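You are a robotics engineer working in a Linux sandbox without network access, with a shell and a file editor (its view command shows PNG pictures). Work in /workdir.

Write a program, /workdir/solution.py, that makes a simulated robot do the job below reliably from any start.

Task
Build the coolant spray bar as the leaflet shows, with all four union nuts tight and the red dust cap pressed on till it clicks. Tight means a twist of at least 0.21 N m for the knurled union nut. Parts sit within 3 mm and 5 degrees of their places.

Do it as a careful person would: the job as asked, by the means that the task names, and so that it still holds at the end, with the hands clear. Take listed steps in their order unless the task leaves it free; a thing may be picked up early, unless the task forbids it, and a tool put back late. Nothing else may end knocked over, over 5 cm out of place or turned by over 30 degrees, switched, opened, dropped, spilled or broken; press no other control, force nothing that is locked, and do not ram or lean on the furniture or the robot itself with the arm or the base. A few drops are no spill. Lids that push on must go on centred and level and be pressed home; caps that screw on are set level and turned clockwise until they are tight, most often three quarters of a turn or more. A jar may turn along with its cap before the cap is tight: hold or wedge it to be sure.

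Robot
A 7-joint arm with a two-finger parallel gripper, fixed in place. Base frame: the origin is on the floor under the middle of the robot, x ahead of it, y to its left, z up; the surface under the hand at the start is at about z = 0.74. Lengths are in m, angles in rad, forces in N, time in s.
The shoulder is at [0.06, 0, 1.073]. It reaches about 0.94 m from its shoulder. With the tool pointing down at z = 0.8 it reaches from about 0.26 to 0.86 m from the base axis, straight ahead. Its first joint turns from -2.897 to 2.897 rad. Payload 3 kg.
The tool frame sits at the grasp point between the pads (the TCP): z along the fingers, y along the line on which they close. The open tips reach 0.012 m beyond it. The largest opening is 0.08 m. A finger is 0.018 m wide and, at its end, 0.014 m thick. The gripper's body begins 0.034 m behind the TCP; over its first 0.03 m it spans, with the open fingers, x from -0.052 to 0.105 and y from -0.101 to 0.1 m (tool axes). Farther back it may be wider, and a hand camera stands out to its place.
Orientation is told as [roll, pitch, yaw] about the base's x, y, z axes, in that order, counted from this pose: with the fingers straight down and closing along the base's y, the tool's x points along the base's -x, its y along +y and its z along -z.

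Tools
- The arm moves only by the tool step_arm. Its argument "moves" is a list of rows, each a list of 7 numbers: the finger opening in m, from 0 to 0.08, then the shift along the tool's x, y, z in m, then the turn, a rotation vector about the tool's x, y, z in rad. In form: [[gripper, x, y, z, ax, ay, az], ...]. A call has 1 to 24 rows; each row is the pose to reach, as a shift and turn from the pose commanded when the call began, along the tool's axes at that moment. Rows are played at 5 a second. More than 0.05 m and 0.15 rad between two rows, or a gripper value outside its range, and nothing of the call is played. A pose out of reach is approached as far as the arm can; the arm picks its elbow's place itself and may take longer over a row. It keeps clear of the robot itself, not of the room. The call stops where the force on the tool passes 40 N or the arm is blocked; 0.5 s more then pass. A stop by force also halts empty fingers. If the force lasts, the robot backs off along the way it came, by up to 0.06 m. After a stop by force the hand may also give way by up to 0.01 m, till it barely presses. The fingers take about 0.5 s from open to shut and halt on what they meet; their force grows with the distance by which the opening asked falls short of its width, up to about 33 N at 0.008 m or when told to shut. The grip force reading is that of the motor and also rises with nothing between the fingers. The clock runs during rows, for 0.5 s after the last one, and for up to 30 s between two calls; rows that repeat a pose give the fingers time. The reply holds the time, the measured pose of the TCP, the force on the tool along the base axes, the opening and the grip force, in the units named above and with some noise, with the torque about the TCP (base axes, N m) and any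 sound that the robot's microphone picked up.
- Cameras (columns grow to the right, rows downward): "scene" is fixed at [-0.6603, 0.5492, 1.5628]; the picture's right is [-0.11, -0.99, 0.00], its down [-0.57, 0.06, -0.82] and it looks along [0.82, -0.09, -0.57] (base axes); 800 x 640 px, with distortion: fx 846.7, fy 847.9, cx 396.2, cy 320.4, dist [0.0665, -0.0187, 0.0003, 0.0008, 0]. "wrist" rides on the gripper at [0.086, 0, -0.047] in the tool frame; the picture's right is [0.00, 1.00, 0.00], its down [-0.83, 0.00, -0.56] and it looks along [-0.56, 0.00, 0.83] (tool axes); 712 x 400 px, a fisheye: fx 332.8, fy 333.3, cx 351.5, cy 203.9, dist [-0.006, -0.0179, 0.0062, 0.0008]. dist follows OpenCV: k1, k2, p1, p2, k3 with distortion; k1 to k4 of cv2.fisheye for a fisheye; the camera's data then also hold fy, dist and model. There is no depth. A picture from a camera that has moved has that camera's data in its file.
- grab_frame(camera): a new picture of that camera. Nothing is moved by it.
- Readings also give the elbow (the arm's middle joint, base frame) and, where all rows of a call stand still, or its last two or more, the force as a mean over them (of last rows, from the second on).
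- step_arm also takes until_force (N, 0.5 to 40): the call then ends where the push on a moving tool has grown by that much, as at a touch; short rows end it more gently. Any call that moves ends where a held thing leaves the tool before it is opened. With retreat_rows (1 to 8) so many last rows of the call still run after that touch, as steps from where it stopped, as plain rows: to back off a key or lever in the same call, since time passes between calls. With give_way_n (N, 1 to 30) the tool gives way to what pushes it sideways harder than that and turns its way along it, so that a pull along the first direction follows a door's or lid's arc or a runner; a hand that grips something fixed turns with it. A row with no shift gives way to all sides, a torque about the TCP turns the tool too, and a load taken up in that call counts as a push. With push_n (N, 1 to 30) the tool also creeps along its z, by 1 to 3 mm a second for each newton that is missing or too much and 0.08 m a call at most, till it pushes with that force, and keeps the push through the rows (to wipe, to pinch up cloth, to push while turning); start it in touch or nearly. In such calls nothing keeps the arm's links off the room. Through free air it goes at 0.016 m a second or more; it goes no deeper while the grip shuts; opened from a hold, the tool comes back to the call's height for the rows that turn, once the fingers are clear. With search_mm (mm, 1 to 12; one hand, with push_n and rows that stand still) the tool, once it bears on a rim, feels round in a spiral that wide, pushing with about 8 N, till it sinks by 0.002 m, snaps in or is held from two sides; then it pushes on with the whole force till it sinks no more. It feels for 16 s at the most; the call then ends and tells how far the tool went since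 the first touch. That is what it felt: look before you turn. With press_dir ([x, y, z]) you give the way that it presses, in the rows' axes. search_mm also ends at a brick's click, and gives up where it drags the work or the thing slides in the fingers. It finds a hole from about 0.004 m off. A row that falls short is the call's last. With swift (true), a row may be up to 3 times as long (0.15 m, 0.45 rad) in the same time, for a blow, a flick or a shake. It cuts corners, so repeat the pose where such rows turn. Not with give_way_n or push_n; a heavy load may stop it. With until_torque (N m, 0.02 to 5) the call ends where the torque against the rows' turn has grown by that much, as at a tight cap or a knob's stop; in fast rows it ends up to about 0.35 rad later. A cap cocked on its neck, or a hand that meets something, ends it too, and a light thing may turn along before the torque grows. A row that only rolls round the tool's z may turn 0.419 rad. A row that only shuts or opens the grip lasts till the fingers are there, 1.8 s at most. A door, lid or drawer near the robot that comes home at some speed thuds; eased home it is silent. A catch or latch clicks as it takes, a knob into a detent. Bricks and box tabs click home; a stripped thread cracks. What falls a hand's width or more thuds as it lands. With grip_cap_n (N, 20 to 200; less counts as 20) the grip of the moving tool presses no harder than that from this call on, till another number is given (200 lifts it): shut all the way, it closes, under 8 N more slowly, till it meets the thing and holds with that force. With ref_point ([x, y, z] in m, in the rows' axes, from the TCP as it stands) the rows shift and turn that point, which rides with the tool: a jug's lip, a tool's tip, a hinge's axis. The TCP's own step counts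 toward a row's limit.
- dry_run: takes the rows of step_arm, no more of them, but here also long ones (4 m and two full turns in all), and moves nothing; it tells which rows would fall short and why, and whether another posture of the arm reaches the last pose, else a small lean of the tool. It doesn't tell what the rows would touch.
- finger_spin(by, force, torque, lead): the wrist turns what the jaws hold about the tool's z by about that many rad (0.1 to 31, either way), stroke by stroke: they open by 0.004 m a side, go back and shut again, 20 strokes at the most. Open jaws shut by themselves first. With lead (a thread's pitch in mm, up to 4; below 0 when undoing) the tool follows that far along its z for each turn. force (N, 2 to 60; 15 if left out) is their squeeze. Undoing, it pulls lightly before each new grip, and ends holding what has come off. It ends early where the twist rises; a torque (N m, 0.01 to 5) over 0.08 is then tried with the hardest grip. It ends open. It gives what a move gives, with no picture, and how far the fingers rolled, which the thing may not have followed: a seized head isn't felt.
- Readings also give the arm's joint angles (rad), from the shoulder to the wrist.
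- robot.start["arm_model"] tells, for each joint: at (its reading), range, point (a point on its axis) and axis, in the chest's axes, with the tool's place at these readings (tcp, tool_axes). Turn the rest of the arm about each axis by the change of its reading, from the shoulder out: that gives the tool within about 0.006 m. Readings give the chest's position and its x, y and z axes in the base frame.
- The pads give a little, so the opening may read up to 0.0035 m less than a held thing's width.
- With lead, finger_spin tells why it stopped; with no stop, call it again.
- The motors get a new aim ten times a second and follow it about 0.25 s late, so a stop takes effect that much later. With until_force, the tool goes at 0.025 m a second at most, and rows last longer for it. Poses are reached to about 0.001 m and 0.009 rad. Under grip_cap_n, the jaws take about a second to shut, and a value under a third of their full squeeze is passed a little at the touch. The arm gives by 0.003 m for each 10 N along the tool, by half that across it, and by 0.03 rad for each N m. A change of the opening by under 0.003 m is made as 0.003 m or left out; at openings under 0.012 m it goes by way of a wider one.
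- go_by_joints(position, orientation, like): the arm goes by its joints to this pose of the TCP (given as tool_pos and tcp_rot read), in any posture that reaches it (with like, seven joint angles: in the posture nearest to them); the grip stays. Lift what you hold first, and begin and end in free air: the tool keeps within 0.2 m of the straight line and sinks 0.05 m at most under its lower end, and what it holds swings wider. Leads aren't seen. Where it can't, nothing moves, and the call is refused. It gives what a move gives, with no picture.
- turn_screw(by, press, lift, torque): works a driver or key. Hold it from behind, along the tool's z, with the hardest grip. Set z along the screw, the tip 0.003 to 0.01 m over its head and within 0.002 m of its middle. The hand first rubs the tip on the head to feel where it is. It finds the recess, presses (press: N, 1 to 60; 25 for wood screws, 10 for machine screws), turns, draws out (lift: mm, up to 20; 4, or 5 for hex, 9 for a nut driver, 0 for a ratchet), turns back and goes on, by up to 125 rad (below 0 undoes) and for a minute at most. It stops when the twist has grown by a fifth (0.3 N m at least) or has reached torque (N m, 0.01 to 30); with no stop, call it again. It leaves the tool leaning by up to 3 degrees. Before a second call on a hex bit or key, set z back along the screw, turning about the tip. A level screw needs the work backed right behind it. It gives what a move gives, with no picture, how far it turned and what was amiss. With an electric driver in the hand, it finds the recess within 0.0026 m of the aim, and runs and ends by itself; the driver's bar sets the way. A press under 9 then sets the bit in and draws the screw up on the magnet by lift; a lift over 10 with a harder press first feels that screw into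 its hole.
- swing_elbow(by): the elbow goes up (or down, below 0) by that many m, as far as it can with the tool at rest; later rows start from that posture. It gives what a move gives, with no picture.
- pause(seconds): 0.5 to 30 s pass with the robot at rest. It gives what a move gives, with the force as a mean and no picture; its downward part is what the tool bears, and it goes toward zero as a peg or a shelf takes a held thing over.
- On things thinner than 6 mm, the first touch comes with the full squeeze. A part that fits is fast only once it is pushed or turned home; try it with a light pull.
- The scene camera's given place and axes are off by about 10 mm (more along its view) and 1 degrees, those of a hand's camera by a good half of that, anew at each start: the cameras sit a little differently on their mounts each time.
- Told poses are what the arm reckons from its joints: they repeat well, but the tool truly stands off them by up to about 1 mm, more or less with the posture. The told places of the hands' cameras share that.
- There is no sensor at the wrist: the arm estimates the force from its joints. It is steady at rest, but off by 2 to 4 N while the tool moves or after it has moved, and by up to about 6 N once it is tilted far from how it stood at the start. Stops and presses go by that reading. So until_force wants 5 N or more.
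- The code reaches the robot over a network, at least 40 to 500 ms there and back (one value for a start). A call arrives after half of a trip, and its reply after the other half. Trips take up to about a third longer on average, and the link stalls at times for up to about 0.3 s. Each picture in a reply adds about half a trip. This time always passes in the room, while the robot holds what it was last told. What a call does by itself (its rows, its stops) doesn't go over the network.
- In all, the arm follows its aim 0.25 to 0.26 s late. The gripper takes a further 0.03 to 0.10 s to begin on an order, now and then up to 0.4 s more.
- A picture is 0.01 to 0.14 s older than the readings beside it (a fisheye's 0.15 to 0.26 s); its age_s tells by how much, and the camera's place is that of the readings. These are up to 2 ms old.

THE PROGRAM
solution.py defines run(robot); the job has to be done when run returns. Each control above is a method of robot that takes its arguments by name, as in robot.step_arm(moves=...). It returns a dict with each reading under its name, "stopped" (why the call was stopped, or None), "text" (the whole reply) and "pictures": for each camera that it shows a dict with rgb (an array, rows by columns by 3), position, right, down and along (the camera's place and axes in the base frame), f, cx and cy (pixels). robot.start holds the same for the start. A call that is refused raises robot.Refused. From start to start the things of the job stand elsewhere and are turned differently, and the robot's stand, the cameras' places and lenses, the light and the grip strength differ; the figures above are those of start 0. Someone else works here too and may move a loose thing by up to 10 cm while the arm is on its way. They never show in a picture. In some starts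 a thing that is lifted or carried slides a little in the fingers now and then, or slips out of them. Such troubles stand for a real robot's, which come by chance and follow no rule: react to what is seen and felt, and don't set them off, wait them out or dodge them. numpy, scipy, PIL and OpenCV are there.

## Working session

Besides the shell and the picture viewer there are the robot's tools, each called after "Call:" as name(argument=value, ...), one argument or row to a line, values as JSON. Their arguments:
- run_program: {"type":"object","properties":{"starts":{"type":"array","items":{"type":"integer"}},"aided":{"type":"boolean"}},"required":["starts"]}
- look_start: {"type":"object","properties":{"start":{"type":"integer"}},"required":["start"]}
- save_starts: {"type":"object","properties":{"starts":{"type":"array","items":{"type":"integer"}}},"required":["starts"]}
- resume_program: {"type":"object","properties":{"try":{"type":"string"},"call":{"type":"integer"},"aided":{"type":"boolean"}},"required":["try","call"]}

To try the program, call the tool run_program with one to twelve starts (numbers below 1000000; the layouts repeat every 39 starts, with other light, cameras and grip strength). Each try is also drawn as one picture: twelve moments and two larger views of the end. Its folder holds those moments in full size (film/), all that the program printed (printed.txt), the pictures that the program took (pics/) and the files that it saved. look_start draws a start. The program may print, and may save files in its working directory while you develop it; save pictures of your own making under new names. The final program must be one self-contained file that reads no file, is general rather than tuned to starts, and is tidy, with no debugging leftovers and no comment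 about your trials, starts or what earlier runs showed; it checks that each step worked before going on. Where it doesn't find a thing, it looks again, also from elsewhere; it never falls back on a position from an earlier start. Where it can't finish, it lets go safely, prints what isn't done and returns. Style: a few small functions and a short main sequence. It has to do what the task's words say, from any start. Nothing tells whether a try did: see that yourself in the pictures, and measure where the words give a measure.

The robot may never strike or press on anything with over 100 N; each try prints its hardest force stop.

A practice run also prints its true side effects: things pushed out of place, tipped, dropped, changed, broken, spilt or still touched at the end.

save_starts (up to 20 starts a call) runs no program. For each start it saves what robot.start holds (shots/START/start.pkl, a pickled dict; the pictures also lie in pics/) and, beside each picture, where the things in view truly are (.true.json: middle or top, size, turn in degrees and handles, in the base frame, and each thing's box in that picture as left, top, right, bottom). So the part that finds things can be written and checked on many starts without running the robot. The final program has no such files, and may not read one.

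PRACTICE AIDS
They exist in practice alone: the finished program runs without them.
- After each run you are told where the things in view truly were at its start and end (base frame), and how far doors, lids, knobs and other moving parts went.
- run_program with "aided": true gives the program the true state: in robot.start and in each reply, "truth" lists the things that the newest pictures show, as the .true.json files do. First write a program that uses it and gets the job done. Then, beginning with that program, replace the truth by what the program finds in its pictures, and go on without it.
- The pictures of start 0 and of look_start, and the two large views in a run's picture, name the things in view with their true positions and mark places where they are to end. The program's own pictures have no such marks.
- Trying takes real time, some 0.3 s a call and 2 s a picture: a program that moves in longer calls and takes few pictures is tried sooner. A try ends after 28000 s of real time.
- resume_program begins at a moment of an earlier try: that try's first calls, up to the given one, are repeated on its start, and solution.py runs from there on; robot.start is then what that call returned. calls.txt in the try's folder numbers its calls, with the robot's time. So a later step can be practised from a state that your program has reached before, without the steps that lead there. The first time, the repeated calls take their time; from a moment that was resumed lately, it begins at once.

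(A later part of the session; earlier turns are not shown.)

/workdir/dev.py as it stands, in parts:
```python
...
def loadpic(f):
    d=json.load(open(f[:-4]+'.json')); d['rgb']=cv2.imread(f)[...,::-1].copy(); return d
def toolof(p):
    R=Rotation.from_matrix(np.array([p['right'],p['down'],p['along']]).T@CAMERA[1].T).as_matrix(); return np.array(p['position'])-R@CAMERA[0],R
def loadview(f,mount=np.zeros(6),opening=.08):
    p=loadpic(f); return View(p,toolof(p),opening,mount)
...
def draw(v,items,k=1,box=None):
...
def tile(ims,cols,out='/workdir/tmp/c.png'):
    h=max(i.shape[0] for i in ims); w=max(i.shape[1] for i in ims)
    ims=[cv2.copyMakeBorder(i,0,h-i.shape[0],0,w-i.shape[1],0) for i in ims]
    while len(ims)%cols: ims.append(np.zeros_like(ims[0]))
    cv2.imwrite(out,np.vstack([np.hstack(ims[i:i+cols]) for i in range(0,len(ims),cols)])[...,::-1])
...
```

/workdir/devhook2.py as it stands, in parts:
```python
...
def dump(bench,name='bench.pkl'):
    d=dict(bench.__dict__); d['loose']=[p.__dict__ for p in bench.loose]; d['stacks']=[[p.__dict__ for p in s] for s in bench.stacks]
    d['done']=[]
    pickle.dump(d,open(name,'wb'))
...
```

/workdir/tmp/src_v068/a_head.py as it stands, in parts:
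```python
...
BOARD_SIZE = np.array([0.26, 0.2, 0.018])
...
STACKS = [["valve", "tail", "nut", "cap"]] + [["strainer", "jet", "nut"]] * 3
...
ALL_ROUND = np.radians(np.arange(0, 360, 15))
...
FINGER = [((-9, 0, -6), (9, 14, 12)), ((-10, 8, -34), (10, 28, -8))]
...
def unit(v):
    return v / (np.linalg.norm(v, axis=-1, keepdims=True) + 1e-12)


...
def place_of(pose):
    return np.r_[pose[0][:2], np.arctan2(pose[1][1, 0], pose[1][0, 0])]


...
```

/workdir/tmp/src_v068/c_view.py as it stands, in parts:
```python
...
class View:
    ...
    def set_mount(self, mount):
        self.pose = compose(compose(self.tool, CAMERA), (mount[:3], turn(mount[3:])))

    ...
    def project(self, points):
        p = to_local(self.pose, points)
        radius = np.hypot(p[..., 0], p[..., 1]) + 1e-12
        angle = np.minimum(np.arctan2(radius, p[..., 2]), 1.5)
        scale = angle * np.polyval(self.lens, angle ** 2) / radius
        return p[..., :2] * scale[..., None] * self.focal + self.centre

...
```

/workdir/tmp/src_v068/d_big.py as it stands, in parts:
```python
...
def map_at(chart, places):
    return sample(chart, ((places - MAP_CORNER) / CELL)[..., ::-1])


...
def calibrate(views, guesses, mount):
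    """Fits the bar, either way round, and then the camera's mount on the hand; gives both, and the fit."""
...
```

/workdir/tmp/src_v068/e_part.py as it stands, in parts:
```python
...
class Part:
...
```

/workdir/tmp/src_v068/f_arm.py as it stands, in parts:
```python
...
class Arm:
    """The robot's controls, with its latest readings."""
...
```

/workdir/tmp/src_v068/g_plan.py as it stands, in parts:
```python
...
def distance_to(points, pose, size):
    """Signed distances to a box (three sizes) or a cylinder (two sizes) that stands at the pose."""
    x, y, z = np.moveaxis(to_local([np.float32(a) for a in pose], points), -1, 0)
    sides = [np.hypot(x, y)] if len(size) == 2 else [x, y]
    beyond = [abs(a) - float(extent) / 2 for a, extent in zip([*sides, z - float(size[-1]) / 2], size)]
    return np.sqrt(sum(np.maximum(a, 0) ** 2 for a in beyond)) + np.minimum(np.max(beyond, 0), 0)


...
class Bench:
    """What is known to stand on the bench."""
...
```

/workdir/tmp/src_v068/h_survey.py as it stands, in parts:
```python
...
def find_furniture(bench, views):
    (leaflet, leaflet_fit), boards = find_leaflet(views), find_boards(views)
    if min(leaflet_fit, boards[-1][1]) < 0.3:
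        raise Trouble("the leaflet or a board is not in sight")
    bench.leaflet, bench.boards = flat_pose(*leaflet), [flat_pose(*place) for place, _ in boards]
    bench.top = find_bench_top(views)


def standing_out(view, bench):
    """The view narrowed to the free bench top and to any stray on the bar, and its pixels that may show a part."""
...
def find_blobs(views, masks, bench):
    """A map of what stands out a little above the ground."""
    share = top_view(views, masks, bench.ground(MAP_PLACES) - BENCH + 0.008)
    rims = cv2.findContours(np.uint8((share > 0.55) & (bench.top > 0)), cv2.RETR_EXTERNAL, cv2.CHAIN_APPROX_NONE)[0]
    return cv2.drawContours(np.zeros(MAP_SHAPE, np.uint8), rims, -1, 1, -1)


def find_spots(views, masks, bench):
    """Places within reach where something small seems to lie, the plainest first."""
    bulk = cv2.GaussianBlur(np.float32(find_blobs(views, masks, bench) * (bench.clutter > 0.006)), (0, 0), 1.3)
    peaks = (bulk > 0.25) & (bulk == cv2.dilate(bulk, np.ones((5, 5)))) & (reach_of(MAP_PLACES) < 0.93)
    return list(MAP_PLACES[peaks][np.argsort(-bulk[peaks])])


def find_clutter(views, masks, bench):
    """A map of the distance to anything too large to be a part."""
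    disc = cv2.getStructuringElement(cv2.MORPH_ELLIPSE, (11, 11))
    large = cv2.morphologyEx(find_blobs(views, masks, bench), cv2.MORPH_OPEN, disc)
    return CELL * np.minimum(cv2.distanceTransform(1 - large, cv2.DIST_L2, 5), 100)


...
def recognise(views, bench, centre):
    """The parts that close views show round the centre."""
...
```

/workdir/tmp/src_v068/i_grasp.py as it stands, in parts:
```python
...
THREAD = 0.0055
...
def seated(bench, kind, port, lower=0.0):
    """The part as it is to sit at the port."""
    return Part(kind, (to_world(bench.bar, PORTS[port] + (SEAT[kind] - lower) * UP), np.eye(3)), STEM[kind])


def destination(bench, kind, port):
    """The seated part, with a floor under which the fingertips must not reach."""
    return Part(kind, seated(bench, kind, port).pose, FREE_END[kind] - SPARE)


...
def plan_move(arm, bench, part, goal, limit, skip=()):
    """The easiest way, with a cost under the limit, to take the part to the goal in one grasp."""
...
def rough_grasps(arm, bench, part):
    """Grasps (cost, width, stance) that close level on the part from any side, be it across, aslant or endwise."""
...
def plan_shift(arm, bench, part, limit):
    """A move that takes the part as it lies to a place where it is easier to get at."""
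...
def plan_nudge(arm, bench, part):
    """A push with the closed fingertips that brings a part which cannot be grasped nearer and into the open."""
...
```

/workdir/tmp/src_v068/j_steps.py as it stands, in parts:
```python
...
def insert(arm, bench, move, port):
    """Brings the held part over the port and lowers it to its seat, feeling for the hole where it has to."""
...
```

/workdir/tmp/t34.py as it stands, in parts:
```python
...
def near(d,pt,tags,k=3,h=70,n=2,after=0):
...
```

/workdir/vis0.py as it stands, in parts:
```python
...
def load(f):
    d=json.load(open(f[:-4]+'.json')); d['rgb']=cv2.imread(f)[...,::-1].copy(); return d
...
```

Call:
run_program(
  starts=[138,155,156,157,158,139,140,141,142,143,144,145],
  aided=false,
)

```text
start 138: the program ran to its end; ended at 3244 s after 1612 calls; force stops 0; side effects: none; picture: runs/068_start138/film.png
truly, at the start (base frame, m): spray bar body middle [0.66, 0.378, 0.766], turned 30.0 degrees; white check valve middle [0.249, 0.568, 0.751], turned -12.0 degrees; steel hose tail middle [0.33, 0.52, 0.761], turned -84.0 degrees; blue strainer middle [0.411, 0.435, 0.751], turned 80.0 degrees; brass spray jet middle [0.477, 0.576, 0.767], turned 59.0 degrees; blue strainer middle [0.362, 0.448, 0.751], turned 60.0 degrees; brass spray jet middle [0.533, 0.474, 0.752], turned 22.0 degrees; blue strainer middle [0.29, 0.542, 0.751], turned 133.0 degrees; brass spray jet middle [0.392, 0.661, 0.767], turned -91.0 degrees; knurled union nut middle [0.629, 0.156, 0.755], turned 123.0 degrees; knurled union nut middle [0.751, 0.056, 0.769], turned 40.0 degrees; knurled union nut middle [0.837, 0.344, 0.751], turned 121.0 degrees; knurled union nut middle [0.814, 0.222, 0.769],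 turned 25.0 degrees; red dust cap middle [0.714, 0.093, 0.767], turned 60.0 degrees
truly, at the end (base frame, m): spray bar body middle [0.639, 0.365, 0.766], turned 30.0 degrees; steel hose tail middle [0.563, 0.321, 0.819], turned 166.0 degrees; brass spray jet middle [0.666, 0.382, 0.81], turned 148.0 degrees; brass spray jet middle [0.618, 0.353, 0.81], turned 17.0 degrees; brass spray jet middle [0.715, 0.409, 0.81], turned -85.0 degrees; knurled union nut middle [0.715, 0.409, 0.795], turned 1.0 degrees; knurled union nut middle [0.563, 0.322, 0.795], turned 12.0 degrees; knurled union nut middle [0.667, 0.381, 0.795], turned -12.0 degrees; knurled union nut middle [0.618, 0.353, 0.795], turned 15.0 degrees; red dust cap middle [0.563, 0.321, 0.834], turned 60.0 degrees; black parts board middle [0.782, 0.166, 0.749], turned -61.0 degrees; black parts board middle [0.431, 0.573, 0.749], turned -45.0 degrees
port 3: the jet does not stand upright
port 3: the jet is not seated
port 4: the jet does not stand upright

start 155: the program ran to its end; ended at 2264 s after 1118 calls; force stops 1, the hardest at 40 N; side effects: none; picture: runs/068_start155/film.png
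truly, at the start (base frame, m): spray bar body middle [0.435, 0.434, 0.766], turned 80.0 degrees; white check valve middle [0.174, 0.497, 0.751], turned -177.0 degrees; steel hose tail middle [0.247, 0.43, 0.747], turned 141.0 degrees; blue strainer middle [0.286, 0.513, 0.756], turned -110.0 degrees; brass spray jet middle [0.134, 0.533, 0.752], turned 32.0 degrees; blue strainer middle [0.124, 0.581, 0.751], turned 93.0 degrees; brass spray jet middle [0.343, 0.569, 0.767], turned -84.0 degrees; blue strainer middle [0.21, 0.465, 0.751], turned 89.0 degrees; brass spray jet middle [0.216, 0.697, 0.767], turned -91.0 degrees; knurled union nut middle [0.526, 0.216, 0.769], turned -98.0 degrees; knurled union nut middle [0.651, 0.203, 0.769], turned 17.0 degrees; knurled union nut middle [0.593, 0.359, 0.751], turned -80.0 degrees; knurled union nut middle [0.699, 0.166, 0.769], turned 117.0 degrees; red dust cap middle [0.713, 0.053, 0.749], turned 4.0 degrees; black parts board middle [0.624, 0.199, 0.749], turned -53.0 degrees
truly, at the end (base frame, m): spray bar body middle [0.434, 0.434, 0.766], turned 80.0 degrees; steel hose tail middle [0.418, 0.348, 0.819], turned -144.0 degrees; brass spray jet middle [0.429, 0.41, 0.81], turned -18.0 degrees; brass spray jet middle [0.449, 0.521, 0.81], turned -109.0 degrees; brass spray jet middle [0.439, 0.465, 0.81], turned -97.0 degrees; knurled union nut middle [0.439, 0.466, 0.795], turned -136.0 degrees; knurled union nut middle [0.429, 0.411, 0.795], turned -23.0 degrees; knurled union nut middle [0.449, 0.521, 0.795], turned -30.0 degrees; knurled union nut middle [0.418, 0.348, 0.795], turned 95.0 degrees; red dust cap middle [0.418, 0.348, 0.834], turned 5.0 degrees; black parts board middle [0.624, 0.199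, 0.749], turned -53.0 degrees; spray bar leaflet middle [0.644, 0.605, 0.873], turned -52.0 degrees; black parts board middle [0.255, 0.608, 0.749], turned -45.0 degrees
port 4: the jet did not come up
port 1: the fingers missed the cap

start 156: the program ran to its end; ended at 2622 s after 1368 calls; force stops 0; side effects: none; picture: runs/068_start156/film.png
truly, at the start (base frame, m): spray bar body middle [0.437, 0.448, 0.766], turned 83.0 degrees; white check valve middle [0.245, 0.507, 0.751], turned -48.0 degrees; steel hose tail middle [0.258, 0.725, 0.776], turned 130.0 degrees; blue strainer middle [0.197, 0.543, 0.751], turned 112.0 degrees; brass spray jet middle [0.389, 0.588, 0.747], turned -150.0 degrees; blue strainer middle [0.081, 0.67, 0.751], turned -108.0 degrees; brass spray jet middle [0.121, 0.627, 0.752], turned 176.0 degrees; blue strainer middle [0.301, 0.508, 0.751], turned -49.0 degrees; brass spray jet middle [0.166, 0.588, 0.747], turned -37.0 degrees; knurled union nut middle [0.655, 0.309, 0.769], turned -52.0 degrees; knurled union nut middle [0.696, 0.217, 0.769], turned -175.0 degrees; knurled union nut middle [0.652, 0.461, 0.751], turned 127.0 degrees; knurled union nut middle [0.695, 0.123, 0.769], turned -27.0 degrees; red dust cap middle [0.587, 0.205, 0.749], turned -157.0 degrees; black parts board middle [0.255, 0.679, 0.749], turned -45.0 degrees
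truly, at the end (base frame, m): spray bar body middle [0.436, 0.448, 0.766], turned 82.0 degrees; steel hose tail middle [0.425, 0.361, 0.819], turned 141.0 degrees; brass spray jet middle [0.447, 0.536, 0.81], turned 125.0 degrees; brass spray jet middle [0.432, 0.425, 0.81], turned 171.0 degrees; brass spray jet middle [0.44, 0.48, 0.81], turned -144.0 degrees; knurled union nut middle [0.424, 0.361, 0.795], turned -77.0 degrees; knurled union nut middle [0.433, 0.425, 0.795], turned 146.0 degrees; knurled union nut middle [0.448, 0.536, 0.795], turned 119.0 degrees; knurled union nut middle [0.44, 0.48, 0.795], turned -66.0 degrees; red dust cap middle [0.587, 0.205, 0.749], turned -157.0 degrees; duster middle [0.958, 0.203, 0.757], its own corners [[1.052, 0.199, 0.741], [1.024, 0.278, 0.749], [0.862, 0.171, 0.741], [0.98, 0.094, 0.741]], 27% lying open; black parts board middle [0.685, 0.261, 0.749], turned -49.0 degrees
port 1: there is no cap that can be taken
port 1: there is no cap that can be taken
port 1: there is no cap that can be taken
port 1: there is no cap that can be taken
port 1: there is no cap that can be taken
port 1: there is no cap that can be taken
port 1: there is no cap that can be taken
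port 1: there is no cap that can be taken
not done: place the cap (port 1)
not done: press the cap (port 1)

start 157: the program ran to its end; ended at 2052 s after 998 calls; force stops 0; side effects: none; picture: runs/068_start157/film.png
truly, at the start (base frame, m): spray bar body middle [0.546, 0.34, 0.766], turned 81.0 degrees; white check valve middle [0.315, 0.484, 0.756], turned -107.0 degrees; steel hose tail middle [0.329, 0.583, 0.776], turned 130.0 degrees; blue strainer middle [0.144, 0.533, 0.751], turned -90.0 degrees; brass spray jet middle [0.242, 0.677, 0.748], turned -132.0 degrees; blue strainer middle [0.28, 0.398, 0.751], turned 167.0 degrees; brass spray jet middle [0.414, 0.499, 0.767], turned -84.0 degrees; blue strainer middle [0.221, 0.482, 0.751], turned -66.0 degrees; brass spray jet middle [0.286, 0.626, 0.767], turned -91.0 degrees; knurled union nut middle [0.639, 0.081, 0.769], turned -57.0 degrees; knurled union nut middle [0.762, 0.04, 0.769], turned -157.0 degrees; knurled union nut middle [0.649, 0.204, 0.769], turned 123.0 degrees; knurled union nut middle [0.74, 0.141, 0.769], turned -38.0 degrees; red dust cap middle [0.838, 0.093, 0.767], turned 70.0 degrees; black parts board middle [0.725, 0.108, 0.749], turned -38.0 degrees
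truly, at the end (base frame, m): spray bar body middle [0.545, 0.34, 0.766], turned 81.0 degrees; steel hose tail middle [0.532, 0.253, 0.819], turned 37.0 degrees; brass spray jet middle [0.558, 0.427, 0.81], turned 147.0 degrees; brass spray jet middle [0.55, 0.371, 0.81], turned -88.0 degrees; brass spray jet middle [0.541, 0.316, 0.81], turned -95.0 degrees; knurled union nut middle [0.541, 0.316, 0.795], turned -47.0 degrees; knurled union nut middle [0.55, 0.372, 0.795], turned -146.0 degrees; knurled union nut middle [0.559, 0.427, 0.795], turned 119.0 degrees; knurled union nut middle [0.532, 0.253, 0.795], turned -56.0 degrees; red dust cap middle [0.532, 0.253, 0.835], turned 70.0 degrees; black parts board middle [0.725, 0.108, 0.749], turned -38.0 degrees; spray bar leaflet middle [0.75, 0.557, 0.873], turned -44.0 degrees; black parts board middle [0.325, 0.538, 0.749], turned -45.0 degrees

start 158: the program ran to its end; ended at 2343 s after 1012 calls; force stops 0; side effects: none; picture: runs/068_start158/film.png
truly, at the start (base frame, m): spray bar body middle [0.573, 0.424, 0.766], turned -138.0 degrees; white check valve middle [0.48, 0.558, 0.751], turned -133.0 degrees; steel hose tail middle [0.19, 0.657, 0.761], turned 44.0 degrees; blue strainer middle [0.392, 0.548, 0.756], turned -110.0 degrees; brass spray jet middle [0.407, 0.647, 0.767], turned 59.0 degrees; blue strainer middle [0.237, 0.576, 0.751], turned -72.0 degrees; brass spray jet middle [0.404, 0.47, 0.752], turned 136.0 degrees; blue strainer middle [0.284, 0.511, 0.751], turned -148.0 degrees; brass spray jet middle [0.322, 0.732, 0.767], turned -91.0 degrees; knurled union nut middle [0.599, 0.179, 0.769], turned 61.0 degrees; knurled union nut middle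 [0.841, 0.093, 0.755], turned 37.0 degrees; knurled union nut middle [0.699, 0.335, 0.769], turned -151.0 degrees; knurled union nut middle [0.701, 0.105, 0.769], turned -39.0 degrees; red dust cap middle [0.787, 0.145, 0.767], turned -31.0 degrees; black parts board middle [0.361, 0.643, 0.749], turned -45.0 degrees
truly, at the end (base frame, m): spray bar body middle [0.573, 0.426, 0.766], turned -138.0 degrees; steel hose tail middle [0.638, 0.485, 0.819], turned 128.0 degrees; brass spray jet middle [0.549, 0.404, 0.81], turned 52.0 degrees; brass spray jet middle [0.591, 0.442, 0.81], turned 130.0 degrees; brass spray jet middle [0.508, 0.367, 0.81], turned -96.0 degrees; knurled union nut middle [0.59, 0.442, 0.795], turned 18.0 degrees; knurled union nut middle [0.507, 0.367, 0.795], turned 106.0 degrees; knurled union nut middle [0.549, 0.404, 0.795], turned 179.0 degrees; knurled union nut middle [0.638, 0.485, 0.795], turned -63.0 degrees; red dust cap middle [0.638, 0.485, 0.835], turned -31.0 degrees; spray bar leaflet middle [0.773, 0.673, 0.873], turned -54.0 degrees; black parts board middle [0.711, 0.193, 0.749], turned -52.0 degrees; black parts board middle [0.361, 0.643, 0.749], turned -45.0 degrees

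start 139: the program ran to its end; ended at 1969 s after 949 calls; force stops 0; side effects: none; picture: runs/068_start139/film.png
truly, at the start (base frame, m): spray bar body middle [0.542, 0.394, 0.766], turned 74.0 degrees; white check valve middle [0.345, 0.41, 0.751], turned -116.0 degrees; steel hose tail middle [0.4, 0.654, 0.776], turned 130.0 degrees; blue strainer middle [0.353, 0.47, 0.751], turned 148.0 degrees; brass spray jet middle [0.493, 0.482, 0.747], turned 179.0 degrees; blue strainer middle [0.284, 0.538, 0.751], turned -2.0 degrees; brass spray jet middle [0.484, 0.569, 0.767], turned -84.0 degrees; blue strainer middle [0.425, 0.422, 0.748], turned 11.0 degrees; brass spray jet middle [0.357, 0.697, 0.767], turned -91.0 degrees; knurled union nut middle [0.608, 0.211, 0.769], turned -58.0 degrees; knurled union nut middle [0.668, 0.108, 0.769], turned -177.0 degrees; knurled union nut middle [0.754, 0.383, 0.751], turned 117.0 degrees; knurled union nut middle [0.711, 0.177, 0.769], turned 144.0 degrees; red dust cap middle [0.739, 0.062, 0.767], turned -126.0 degrees; black parts board middle [0.396, 0.608, 0.749], turned -45.0 degrees
truly, at the end (base frame, m): spray bar body middle [0.541, 0.395, 0.766], turned 74.0 degrees; steel hose tail middle [0.517, 0.31, 0.819], turned 126.0 degrees; brass spray jet middle [0.565, 0.479, 0.81], turned 132.0 degrees; brass spray jet middle [0.535, 0.372, 0.81], turned -89.0 degrees; brass spray jet middle [0.55, 0.425, 0.81], turned -81.0 degrees; knurled union nut middle [0.535, 0.372, 0.795], turned -84.0 degrees; knurled union nut middle [0.565, 0.48, 0.795], turned 161.0 degrees; knurled union nut middle [0.517, 0.31, 0.795], turned 92.0 degrees; knurled union nut middle [0.55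, 0.426, 0.795], turned 118.0 degrees; red dust cap middle [0.517, 0.31, 0.834], turned -127.0 degrees; black parts board middle [0.723, 0.162, 0.749], turned -49.0 degrees; black parts board middle [0.396, 0.608, 0.749], turned -45.0 degrees

start 140: the program ran to its end; ended at 2386 s after 1122 calls; force stops 1, the hardest at 40 N; side effects: none; picture: runs/068_start140/film.png
truly, at the start (base frame, m): spray bar body middle [0.607, 0.535, 0.766], turned 9.0 degrees; white check valve middle [0.318, 0.601, 0.751], turned 11.0 degrees; steel hose tail middle [0.4, 0.725, 0.776], turned 130.0 degrees; blue strainer middle [0.256, 0.631, 0.751], turned 172.0 degrees; brass spray jet middle [0.442, 0.682, 0.767], turned 59.0 degrees; blue strainer middle [0.391, 0.511, 0.748], turned -43.0 degrees; brass spray jet middle [0.441, 0.499, 0.747], turned -89.0 degrees; blue strainer middle [0.227, 0.689, 0.751], turned 63.0 degrees; brass spray jet middle [0.357, 0.767, 0.767], turned -91.0 degrees; knurled union nut middle [0.686, 0.245, 0.769], turned -47.0 degrees; knurled union nut middle [0.768, 0.078, 0.769], turned -37.0 degrees; knurled union nut middle [0.74, 0.463, 0.751], turned 7.0 degrees; knurled union nut middle [0.781, 0.209, 0.769], turned 161.0 degrees; red dust cap middle [0.733, 0.19, 0.767], turned 123.0 degrees
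truly, at the end (base frame, m): spray bar body middle [0.589, 0.495, 0.766], turned -15.0 degrees; steel hose tail middle [0.504, 0.518, 0.819], turned 111.0 degrees; brass spray jet middle [0.566, 0.501, 0.81], turned 45.0 degrees; brass spray jet middle [0.673, 0.473, 0.81], turned -56.0 degrees; brass spray jet middle [0.619, 0.487, 0.81], turned -172.0 degrees; knurled union nut middle [0.565, 0.501, 0.795], turned -75.0 degrees; knurled union nut middle [0.62, 0.487, 0.795], turned -64.0 degrees; knurled union nut middle [0.503, 0.518, 0.795], turned -81.0 degrees; knurled union nut middle [0.674, 0.473, 0.795], turned 133.0 degrees; red dust cap middle [0.504, 0.518, 0.834], turned 150.0 degrees; black parts board middle [0.396, 0.679, 0.749], turned -45.0 degrees; spray bar leaflet middle [0.783, 0.745, 0.873], turned -54.0 degrees
port 4: the fingers missed the jet

start 141: the program ran to its end; ended at 2279 s after 1086 calls; force stops 0; side effects: none; picture: runs/068_start141/film.png
truly, at the start (base frame, m): spray bar body middle [0.783, -0.083, 0.766], turned -90.0 degrees; white check valve middle [0.625, 0.048, 0.751], turned -40.0 degrees; steel hose tail middle [0.795, 0.23, 0.776], turned 85.0 degrees; blue strainer middle [0.709, 0.047, 0.748], turned 53.0 degrees; brass spray jet middle [0.626, 0.188, 0.752], turned -46.0 degrees; blue strainer middle [0.623, 0.236, 0.751], turned 128.0 degrees; brass spray jet middle [0.639, 0.286, 0.752], turned -152.0 degrees; blue strainer middle [0.64, 0.328, 0.748], turned -95.0 degrees; brass spray jet middle [0.795, 0.29, 0.767], turned -136.0 degrees; knurled union nut middle [0.64, -0.193, 0.755], turned 3.0 degrees; knurled union nut middle [0.655, -0.46, 0.769], turned 72.0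 degrees; knurled union nut middle [0.854, -0.204, 0.751], turned 176.0 degrees; knurled union nut middle [0.74, -0.431, 0.769], turned 26.0 degrees; red dust cap middle [0.757, -0.362, 0.767], turned -37.0 degrees
truly, at the end (base frame, m): spray bar body middle [0.784, -0.083, 0.766], turned -90.0 degrees; steel hose tail middle [0.784, 0.006, 0.819], turned 23.0 degrees; brass spray jet middle [0.784, -0.115, 0.81], turned -66.0 degrees; brass spray jet middle [0.784, -0.058, 0.81], turned 127.0 degrees; brass spray jet middle [0.784, -0.17, 0.81], turned 53.0 degrees; knurled union nut middle [0.784, -0.171, 0.795], turned -124.0 degrees; knurled union nut middle [0.784, -0.115, 0.795], turned 47.0 degrees; knurled union nut middle [0.784, 0.005, 0.795], turned 92.0 degrees; knurled union nut middle [0.784, -0.059, 0.795], turned -29.0 degrees; red dust cap middle [0.784, 0.006, 0.834], turned -35.0 degrees; spray bar leaflet middle [1.036, 0.004, 0.873], turned -79.0 degrees; black parts board middle [0.76, 0.2, 0.749], turned -90.0 degrees; black parts board middle [0.697, -0.353, 0.749], turned -89.0 degrees
port 2: the jet is not seated

start 142: the program ran to its end; ended at 2003 s after 971 calls; force stops 0; side effects: none; picture: runs/068_start142/film.png
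truly, at the start (base frame, m): spray bar body middle [0.603, 0.442, 0.766], turned -106.0 degrees; white check valve middle [0.293, 0.621, 0.751], turned 115.0 degrees; steel hose tail middle [0.431, 0.7, 0.776], turned 133.0 degrees; blue strainer middle [0.519, 0.523, 0.748], turned -1.0 degrees; brass spray jet middle [0.433, 0.456, 0.752], turned -113.0 degrees; blue strainer middle [0.251, 0.649, 0.748], turned 156.0 degrees; brass spray jet middle [0.329, 0.572, 0.752], turned 72.0 degrees; blue strainer middle [0.348, 0.529, 0.751], turned -16.0 degrees; brass spray jet middle [0.387, 0.74, 0.767], turned -88.0 degrees; knurled union nut middle [0.655, 0.154, 0.758], turned -11.0 degrees; knurled union nut middle [0.931, 0.105, 0.751], turned -166.0 degrees; knurled union nut middle [0.7, 0.277, 0.769], turned -68.0 degrees; knurled union nut middle [0.848, 0.181, 0.769], turned -22.0 degrees; red dust cap middle [0.717, 0.193, 0.767], turned 13.0 degrees; black parts board middle [0.43, 0.654, 0.749], turned -42.0 degrees
truly, at the end (base frame, m): spray bar body middle [0.602, 0.442, 0.766], turned -107.0 degrees; brass spray jet middle [0.609, 0.465, 0.81], turned -118.0 degrees; brass spray jet middle [0.593, 0.411, 0.81], turned 113.0 degrees; brass spray jet middle [0.577, 0.358, 0.81], turned -81.0 degrees; knurled union nut middle [0.577, 0.358, 0.795], turned 56.0 degrees; knurled union nut middle [0.627, 0.526, 0.795], turned 130.0 degrees; knurled union nut middle [0.593, 0.411, 0.795], turned -89.0 degrees; knurled union nut middle [0.609, 0.465, 0.795], turned -56.0 degrees; red dust cap middle [0.628, 0.526, 0.834], turned 12.0 degrees; spray bar leaflet middle [0.759, 0.679, 0.873], turned -47.0 degrees; black parts board middle [0.43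, 0.654, 0.749], turned -42.0 degrees; black parts board middle [0.775, 0.194, 0.749], turned -50.0 degrees

start 143: the program ran to its end; ended at 2037 s after 974 calls; force stops 0; side effects: none; picture: runs/068_start143/film.png
truly, at the start (base frame, m): spray bar body middle [0.5, 0.517, 0.766], turned 50.0 degrees; white check valve middle [0.319, 0.58, 0.751], turned -13.0 degrees; steel hose tail middle [0.279, 0.627, 0.761], turned -43.0 degrees; blue strainer middle [0.363, 0.527, 0.748], turned -54.0 degrees; brass spray jet middle [0.407, 0.718, 0.767], turned 59.0 degrees; blue strainer middle [0.207, 0.708, 0.751], turned -6.0 degrees; brass spray jet middle [0.424, 0.552, 0.747], turned -132.0 degrees; blue strainer middle [0.251, 0.648, 0.748], turned 135.0 degrees; brass spray jet middle [0.258, 0.828, 0.747], turned -1.0 degrees; knurled union nut middle [0.649, 0.323, 0.769], turned -151.0 degrees; knurled union nut middle [0.686, 0.183, 0.769], turned 178.0 degrees; knurled union nut middle [0.722, 0.407, 0.769], turned -133.0 degrees; knurled union nut middle [0.82, 0.209, 0.769], turned -115.0 degrees; red dust cap middle [0.682, 0.292, 0.767], turned 177.0 degrees
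truly, at the end (base frame, m): spray bar body middle [0.499, 0.518, 0.766], turned 50.0 degrees; steel hose tail middle [0.443, 0.451, 0.819], turned -137.0 degrees; brass spray jet middle [0.483, 0.5, 0.81], turned 38.0 degrees; brass spray jet middle [0.519, 0.543, 0.81], turned 28.0 degrees; brass spray jet middle [0.555, 0.586, 0.81], turned 117.0 degrees; knurled union nut middle [0.484, 0.5, 0.795], turned 173.0 degrees; knurled union nut middle [0.52, 0.543, 0.795], turned 142.0 degrees; knurled union nut middle [0.443, 0.451, 0.795], turned -153.0 degrees; knurled union nut middle [0.556, 0.586, 0.795], turned -137.0 degrees; red dust cap middle [0.443, 0.451, 0.834], turned 177.0 degrees; black parts board middle [0.361, 0.714, 0.749], turned -45.0 degrees; black parts board middle [0.712, 0.278, 0.749], turned -61.0 degrees; spray bar leaflet middle [0.774, 0.701, 0.873], turned -62.0 degrees

start 144: the program ran to its end; ended at 2097 s after 1031 calls; force stops 0; side effects: none; picture: runs/068_start144/film.png
truly, at the start (base frame, m): spray bar body middle [0.479, 0.362, 0.766], turned -169.0 degrees; white check valve middle [0.347, 0.419, 0.751], turned -58.0 degrees; steel hose tail middle [0.218, 0.486, 0.761], turned -178.0 degrees; blue strainer middle [0.417, 0.5, 0.751], turned -155.0 degrees; brass spray jet middle [0.24, 0.427, 0.752], turned -75.0 degrees; blue strainer middle [0.194, 0.605, 0.756], turned 88.0 degrees; brass spray jet middle [0.378, 0.534, 0.767], turned -84.0 degrees; blue strainer middle [0.28, 0.52, 0.756], turned -10.0 degrees; brass spray jet middle [0.298, 0.375, 0.752], turned 43.0 degrees; knurled union nut middle [0.597, 0.108, 0.769], turned 23.0 degrees; knurled union nut middle [0.717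, 0.148, 0.769], turned 152.0 degrees; knurled union nut middle [0.719, 0.323, 0.751], turned -95.0 degrees; knurled union nut middle [0.689, 0.012, 0.769], turned 16.0 degrees; red dust cap middle [0.787, 0.076, 0.767], turned 165.0 degrees; black parts board middle [0.29, 0.573, 0.749], turned -45.0 degrees
truly, at the end (base frame, m): spray bar body middle [0.479, 0.363, 0.766], turned -169.0 degrees; steel hose tail middle [0.565, 0.38, 0.819], turned -47.0 degrees; brass spray jet middle [0.502, 0.368, 0.81], turned -62.0 degrees; brass spray jet middle [0.392, 0.347, 0.81], turned -135.0 degrees; brass spray jet middle [0.448, 0.357, 0.81], turned 36.0 degrees; knurled union nut middle [0.502, 0.367, 0.795], turned -4.0 degrees; knurled union nut middle [0.447, 0.357, 0.795], turned 139.0 degrees; knurled union nut middle [0.392, 0.347, 0.795], turned -123.0 degrees; knurled union nut middle [0.565, 0.379, 0.795], turned -12.0 degrees; red dust cap middle [0.565, 0.38, 0.834], turned 166.0 degrees; spray bar leaflet middle [0.782, 0.543, 0.873], turned -58.0 degrees; black parts board middle [0.687, 0.117, 0.749], turned -42.0 degrees; black parts board middle [0.29, 0.573, 0.749], turned -45.0 degrees
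port 2: the jet does not stand upright

start 145: the program ran to its end; ended at 3043 s after 1438 calls; force stops 1, the hardest at 40 N; side effects: none; picture: runs/068_start145/film.png
truly, at the start (base frame, m): spray bar body middle [0.283, 0.564, 0.766], turned -157.0 degrees; white check valve middle [0.016, 0.585, 0.751], turned -65.0 degrees; steel hose tail middle [0.081, 0.76, 0.776], turned 130.0 degrees; blue strainer middle [0.133, 0.55, 0.748], turned 92.0 degrees; brass spray jet middle [0.165, 0.575, 0.747], turned 27.0 degrees; blue strainer middle [-0.021, 0.634, 0.751], turned -18.0 degrees; brass spray jet middle [0.166, 0.675, 0.767], turned -84.0 degrees; blue strainer middle [0.065, 0.533, 0.751], turned 107.0 degrees; brass spray jet middle [0.039, 0.803, 0.767], turned -91.0 degrees; knurled union nut middle [0.368, 0.343, 0.769], turned -179.0 degrees; knurled union nut middle [0.531, 0.195, 0.769], turned -140.0 degrees; knurled union nut middle [0.361, 0.459, 0.751], turned 166.0 degrees; knurled union nut middle [0.623, 0.314, 0.769], turned -130.0 degrees; red dust cap middle [0.413, 0.256, 0.749], turned -77.0 degrees; black parts board middle [0.486, 0.337, 0.749], turned -37.0 degrees
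truly, at the end (base frame, m): spray bar body middle [0.284, 0.563, 0.766], turned -157.0 degrees; steel hose tail middle [0.365, 0.597, 0.819], turned 31.0 degrees; brass spray jet middle [0.203, 0.528, 0.81], turned 57.0 degrees; brass spray jet middle [0.306, 0.572, 0.81], turned -105.0 degrees; brass spray jet middle [0.255, 0.55, 0.81], turned -142.0 degrees; knurled union nut middle [0.365, 0.597, 0.795], turned 165.0 degrees; knurled union nut middle [0.254, 0.55, 0.795], turned -160.0 degrees; knurled union nut middle [0.203, 0.528, 0.795], turned 47.0 degrees; knurled union nut middle [0.306, 0.572, 0.795], turned 176.0 degrees; red dust cap middle [0.365, 0.597, 0.835], turned -61.0 degrees; spray bar leaflet middle [0.515, 0.733, 0.873], turned -42.0 degrees; black parts board middle [0.486, 0.337, 0.749], turned -37.0 degrees; black parts board middle [0.078, 0.714, 0.749], turned -45.0 degrees
port 4: the strainer does not go in
port 1: the arm was stopped: stopped in row 15: the held thing left the tool; the commanded pose is now the measured one
port 4: the arm was stopped: stopped in row 4: the held thing left the tool; the commanded pose is now the measured one
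port 4: the fingers missed the jet
port 4: the nut does not go in
```

View /workdir/runs/068_start156/film.png

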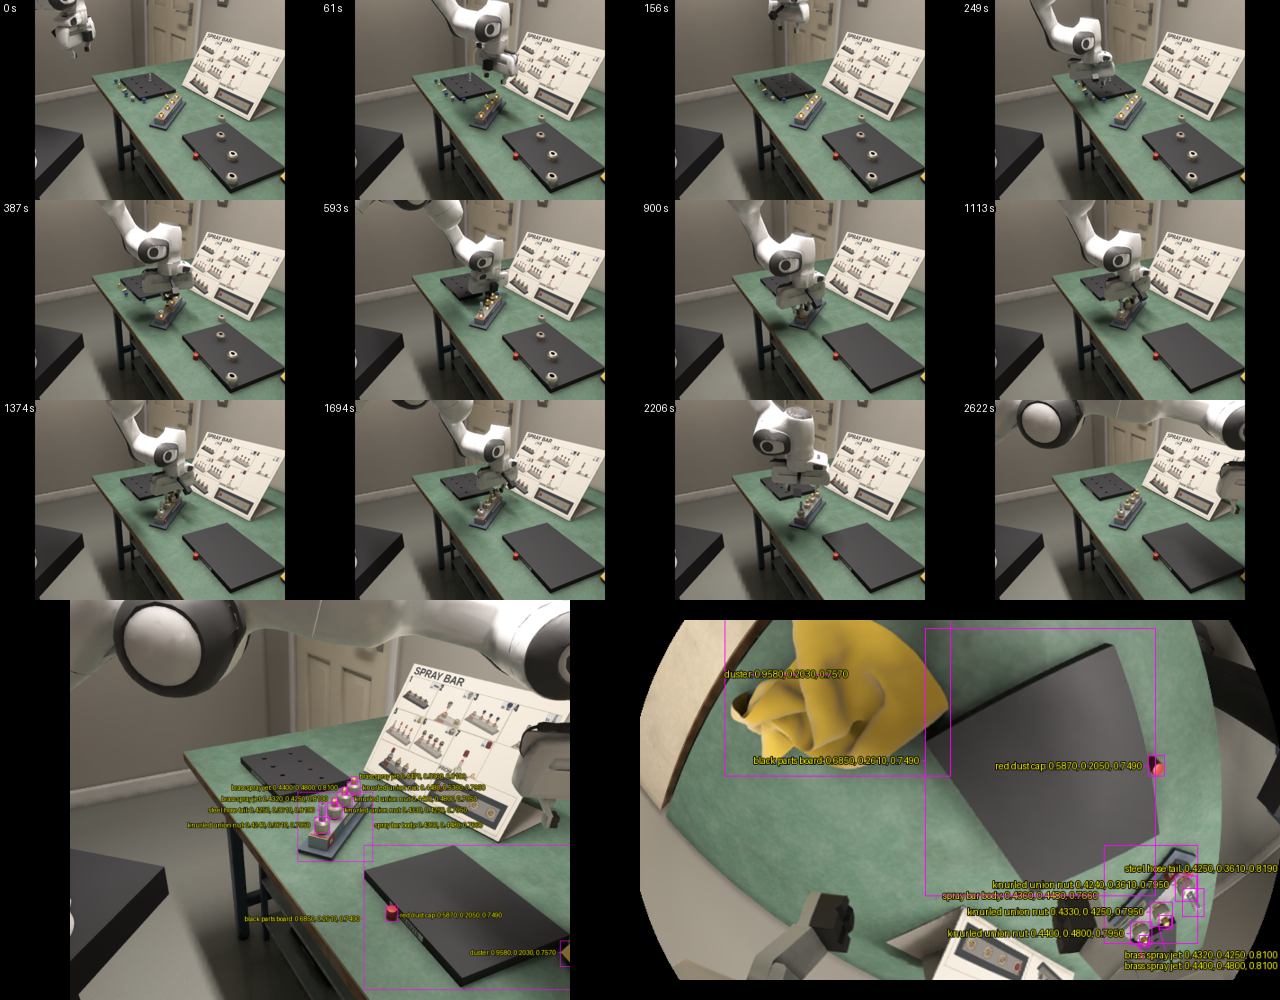

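View /workdir/runs/068_start142/film.png

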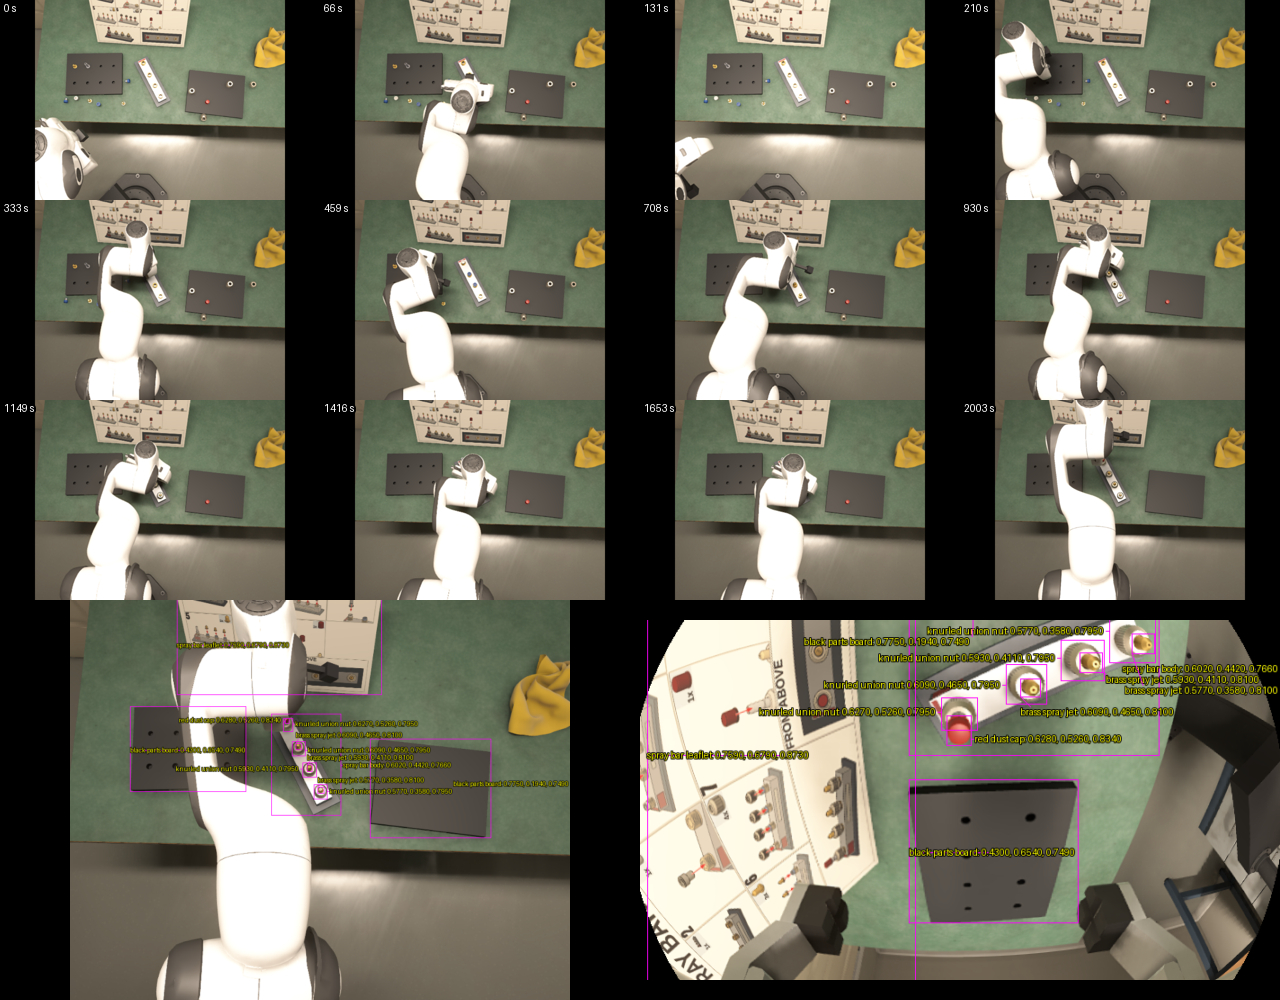

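```bash
cd /workdir && cat > tmp/t45.py <<'EOF'
import sys; sys.path.insert(0,'/workdir')
from dev import *
F=sorted(glob.glob('runs/068_start156/pics/*_wrist.png'),key=lambda f:int(os.path.basename(f).split('_')[0]))[1:]
c=np.array([.587,.205,.749]); near=[]
for f in F:
    p=loadpic(f); d=np.linalg.norm(np.array(p['position'])-c); a=np.degrees(np.arccos(unit(c-p['position'])@np.array(p['along'])))
    if d<0.2 and a<25: near.append(f)
print(len(F),[os.path.basename(f)[:4] for f in near])
if near: tile([cv2.imread(f)[...,::-1] for f in (near[:2]+near[-2:])],2)
EOF
python3 tmp/t45.py
```

```text
234 ['124_', '128_', '1050', '1054', '1114', '1118', '1184', '1188', '1245', '1249', '1306', '1310', '1368', '1371', '1427', '1430']
```

```bash
cd /workdir && grep -n "BOARD_SIZE =" src/*.py; cat > tmp/t46.py <<'EOF'
import sys; sys.path.insert(0,'/workdir')
from dev import *
d='runs/068_start156'
F=sorted(glob.glob(d+'/pics/*_wrist.png'),key=lambda f:int(os.path.basename(f).split('_')[0]))[1:]
print([(os.path.basename(f)[:3],round(float(toolof(loadpic(f))[0][2]),2)) for f in F[:20]])
V=[loadview(f) for f in F[:18]]
hi=[i for i,v in enumerate(V) if abs(v.tool[0][2]-1.1)<.004]; n=max(i for i in hi if i<12)+1
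P=V[n-5:n]; C=V[n:n+8]
b=Bench(); b.bar,m,q=calibrate(C+P,[[.437,.448,np.radians(83)]],np.zeros(6)); print(place_of(b.bar),m,q)
for v in V: v.set_mount(m)
find_furniture(b,P); print([place_of(x) for x in b.boards], np.radians(-49))
by={os.path.basename(f).split('_')[0]:f for f in F}
for a,c in (('124','128'),('1114','1118')):
    W=[loadview(by[a],m),loadview(by[c],m)]
    found=recognise(W,b,np.array([.587,.205])); print([(p.kind,p.middle,p.axis,round(p.fit,2),p.floor) for p in found])
pickle.dump((b.bar,b.boards,b.leaflet,b.top,[(p.kind,p.pose,p.sunk,p.fit) for p in found]),open('tmp/b156.pkl','wb'))
for p in found: print('gap',distance_to(p.cloud,b.boards[0],BOARD_SIZE).min(),distance_to(p.cloud,b.boards[1],BOARD_SIZE).min())
tile([draw(v,[(board_outline,x) for x in b.boards]+[(p.outline,p.pose,(0,255,255)) for p in found],3,(*v.project(np.array([.587,.205,.749])),90)) for v in W],2)
EOF
time python3 tmp/t46.py
```

```text
src/a_head.py:19:BOARD_SIZE = np.array([0.26, 0.2, 0.018])
[('006', 1.1), ('009', 1.1), ('013', 1.1), ('017', 1.1), ('020', 1.1), ('024', 1.1), ('029', 1.1), ('033', 1.1), ('037', 1.01), ('041', 0.94), ('045', 0.9), ('049', 0.86), ('054', 0.86), ('058', 0.87), ('065', 0.86), ('069', 0.86), ('075', 1.05), ('079', 1.05), ('082', 1.05), ('086', 1.05)]
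[0.4372 0.447  1.4391] [ 0.0011 -0.0021 -0.0101 -0.0007  0.0021 -0.0022] 0.5698240171642281
[array([0.2552, 0.6762, 2.355 ]), array([0.6841, 0.2596, 2.2935])] -0.8552113334772214
[('cap', array([0.587 , 0.2033, 0.749 ]), array([0., 0., 1.]), np.float64(0.54), np.float64(0.74))]
[('cap', array([0.5872, 0.204 , 0.749 ]), array([0., 0., 1.]), np.float64(0.39), np.float64(0.74))]
gap 0.43008407259578596 0.0008628407520049064
real	0m11.425s
user	0m11.232s
sys	0m0.330s
```

View /workdir/tmp/c.png

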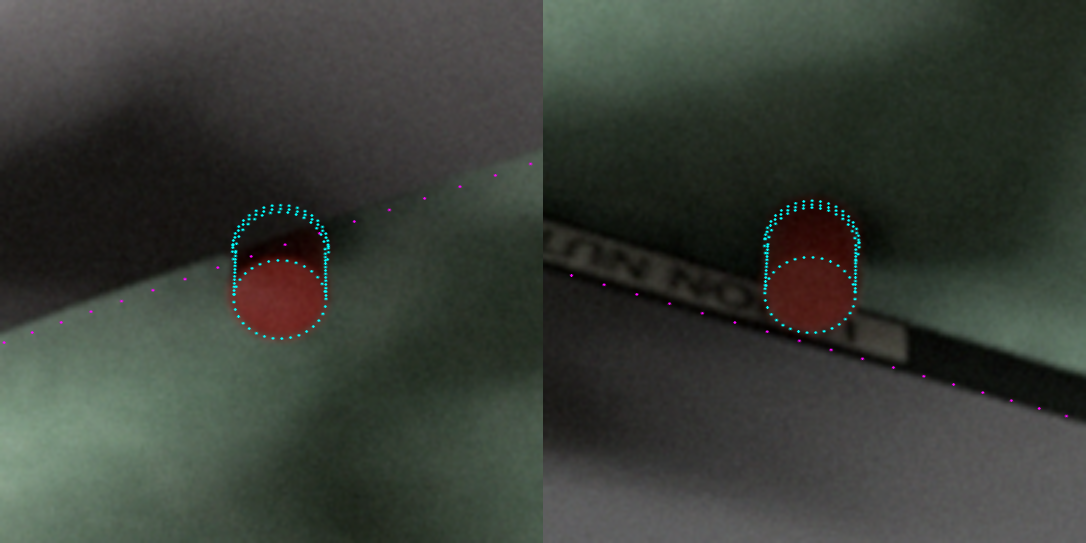

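```bash
cd /workdir && cat > tmp/t47.py <<'EOF'
import sys; sys.path.insert(0,'/workdir')
from dev import *
import types
st=pickle.load(open('shots/0/start.pkl','rb')); arm=Arm(types.SimpleNamespace(start=st))
b=Bench(); b.bar,b.boards,b.leaflet,b.top,parts=pickle.load(open('tmp/b156.pkl','rb'))
for port,stack in enumerate(STACKS):
    b.stacks[port]=[seated(b,k,port,THREAD*(k=='nut')) for k in stack[:3]]
k,pose,sunk,fit=parts[0]
for dx in (0,-.0007,.0007):
  p=Part(k,(pose[0]+dx*np.array([.755,.656,0]),pose[1]),sunk,fit=fit); b.loose=[p]
  t=time.time(); goal=destination(b,'cap',0)
  print(dx,'move',[plan_move(arm,b,p,goal,l,b.stacks[0]) is not None for l in (7.5,14)])
  g=sorted(rough_grasps(arm,b,p),key=lambda g:g[0])[:3]; print([(round(x[0],2),round(x[1],4),np.round(x[2],3)) for x in g])
  print('shift',[plan_shift(arm,b,p,l) is not None for l in (7.5,14)],'nudge',plan_nudge(arm,b,p) is not None, time.time()-t)
print(len(ALL_ROUND), FINGER)
EOF
python3 tmp/t47.py
```

```text
0 move [True, True]
[(np.float64(1.05), np.float64(0.0173), array([0.583, 0.2  , 0.753, 0.   , 0.   , 0.785])), (np.float64(4.59), np.float64(0.0174), array([0.582, 0.201, 0.753, 0.   , 0.   , 0.524])), (np.float64(4.74), np.float64(0.0173), array([ 0.584,  0.201,  0.758,  0.   , -0.314,  3.927]))]
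shift [True, True] nudge False 14.480241537094116
-0.0007 move [True, True]
[(np.float64(0.94), np.float64(0.0173), array([0.582, 0.199, 0.753, 0.   , 0.   , 0.785])), (np.float64(3.89), np.float64(0.0174), array([0.581, 0.2  , 0.753, 0.   , 0.   , 0.524])), (np.float64(4.16), np.float64(0.0173), array([ 0.584,  0.201,  0.758,  0.   , -0.314,  3.927]))]
shift [True, True] nudge True 14.514342308044434
0.0007 move [True, True]
[(np.float64(1.75), np.float64(0.0173), array([0.583, 0.2  , 0.753, 0.   , 0.   , 0.785])), (np.float64(5.29), np.float64(0.0174), array([0.582, 0.201, 0.753, 0.   , 0.   , 0.524])), (np.float64(5.44), np.float64(0.0173), array([ 0.585,  0.202,  0.758,  0.   , -0.314,  3.927]))]
shift [True, True] nudge False 13.997680187225342
24 [((-9, 0, -6), (9, 14, 12)), ((-10, 8, -34), (10, 28, -8))]
```

```bash
cd /workdir && cat > tmp/t48.py <<'EOF'
import sys; sys.path.insert(0,'/workdir')
from dev import *
import types
d='runs/068_start156'
F=sorted(glob.glob(d+'/pics/*_wrist.png'),key=lambda f:int(os.path.basename(f).split('_')[0]))[1:]
num=lambda f:int(os.path.basename(f).split('_')[0])
m=np.array([ 0.0011,-0.0021,-0.0101,-0.0007,0.0021,-0.0022])
st=pickle.load(open('shots/0/start.pkl','rb')); arm=Arm(types.SimpleNamespace(start=st))
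b=Bench(); b.bar,b.boards,b.leaflet,b.top,parts=pickle.load(open('tmp/b156.pkl','rb'))
for port,stack in enumerate(STACKS):
    b.stacks[port]=[seated(b,k,port,THREAD*(k=='nut')) for k in stack[:3]]
G=[f for f in F if 1054<num(f)<1114]; print([(num(f),round(float(toolof(loadpic(f))[0][2]),2)) for f in G])
G=[f for f in G if toolof(loadpic(f))[0][2]>1.03]+G[-4:]
views,masks=zip(*(standing_out(loadview(f,m),b) for f in G))
blobs=find_blobs(views,masks,b); b.clutter=find_clutter(views,masks,b)
c=np.array([[[.587,.205]]]); print('clutter distance',map_at(b.clutter,c), find_spots(views,masks,b))
k,pose,sunk,fit=parts[0]; p=Part(k,pose,sunk,fit=fit); b.loose=[p]
print('move',plan_move(arm,b,p,destination(b,'cap',0),14,b.stacks[0]) is not None)
im=np.uint8(np.dstack([blobs*255,(b.clutter==0)*255,(b.top>0)*80]))[150:340,240:460]
tile([cv2.resize(im,None,fx=4,fy=4,interpolation=0)],1)
for a,c2 in ((1050,1054),(1114,1118),(124,128)):
    W=[loadview(f,m) for f in F if num(f) in (a,c2)]
    print([(q.kind,q.middle,q.axis,round(q.fit,2)) for q in recognise(W,b,np.array([.587,.205]))])
EOF
python3 tmp/t48.py
```

```text
[(1058, 0.9), (1062, 0.9), (1068, 1.05), (1071, 1.05), (1074, 1.05), (1077, 1.05), (1081, 1.05), (1084, 1.05), (1087, 1.05), (1090, 1.05), (1093, 1.05), (1096, 1.05), (1099, 0.92), (1103, 0.92), (1107, 0.92), (1111, 0.92)]
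clutter distance [[0.2476]] [array([0.584, 0.2  ])]
move True
[('cap', array([0.5869, 0.2037, 0.749 ]), array([0., 0., 1.]), np.float64(0.4))]
[('cap', array([0.5872, 0.2039, 0.749 ]), array([0., 0., 1.]), np.float64(0.4))]
[('cap', array([0.5869, 0.2034, 0.749 ]), array([0., 0., 1.]), np.float64(0.54))]
```

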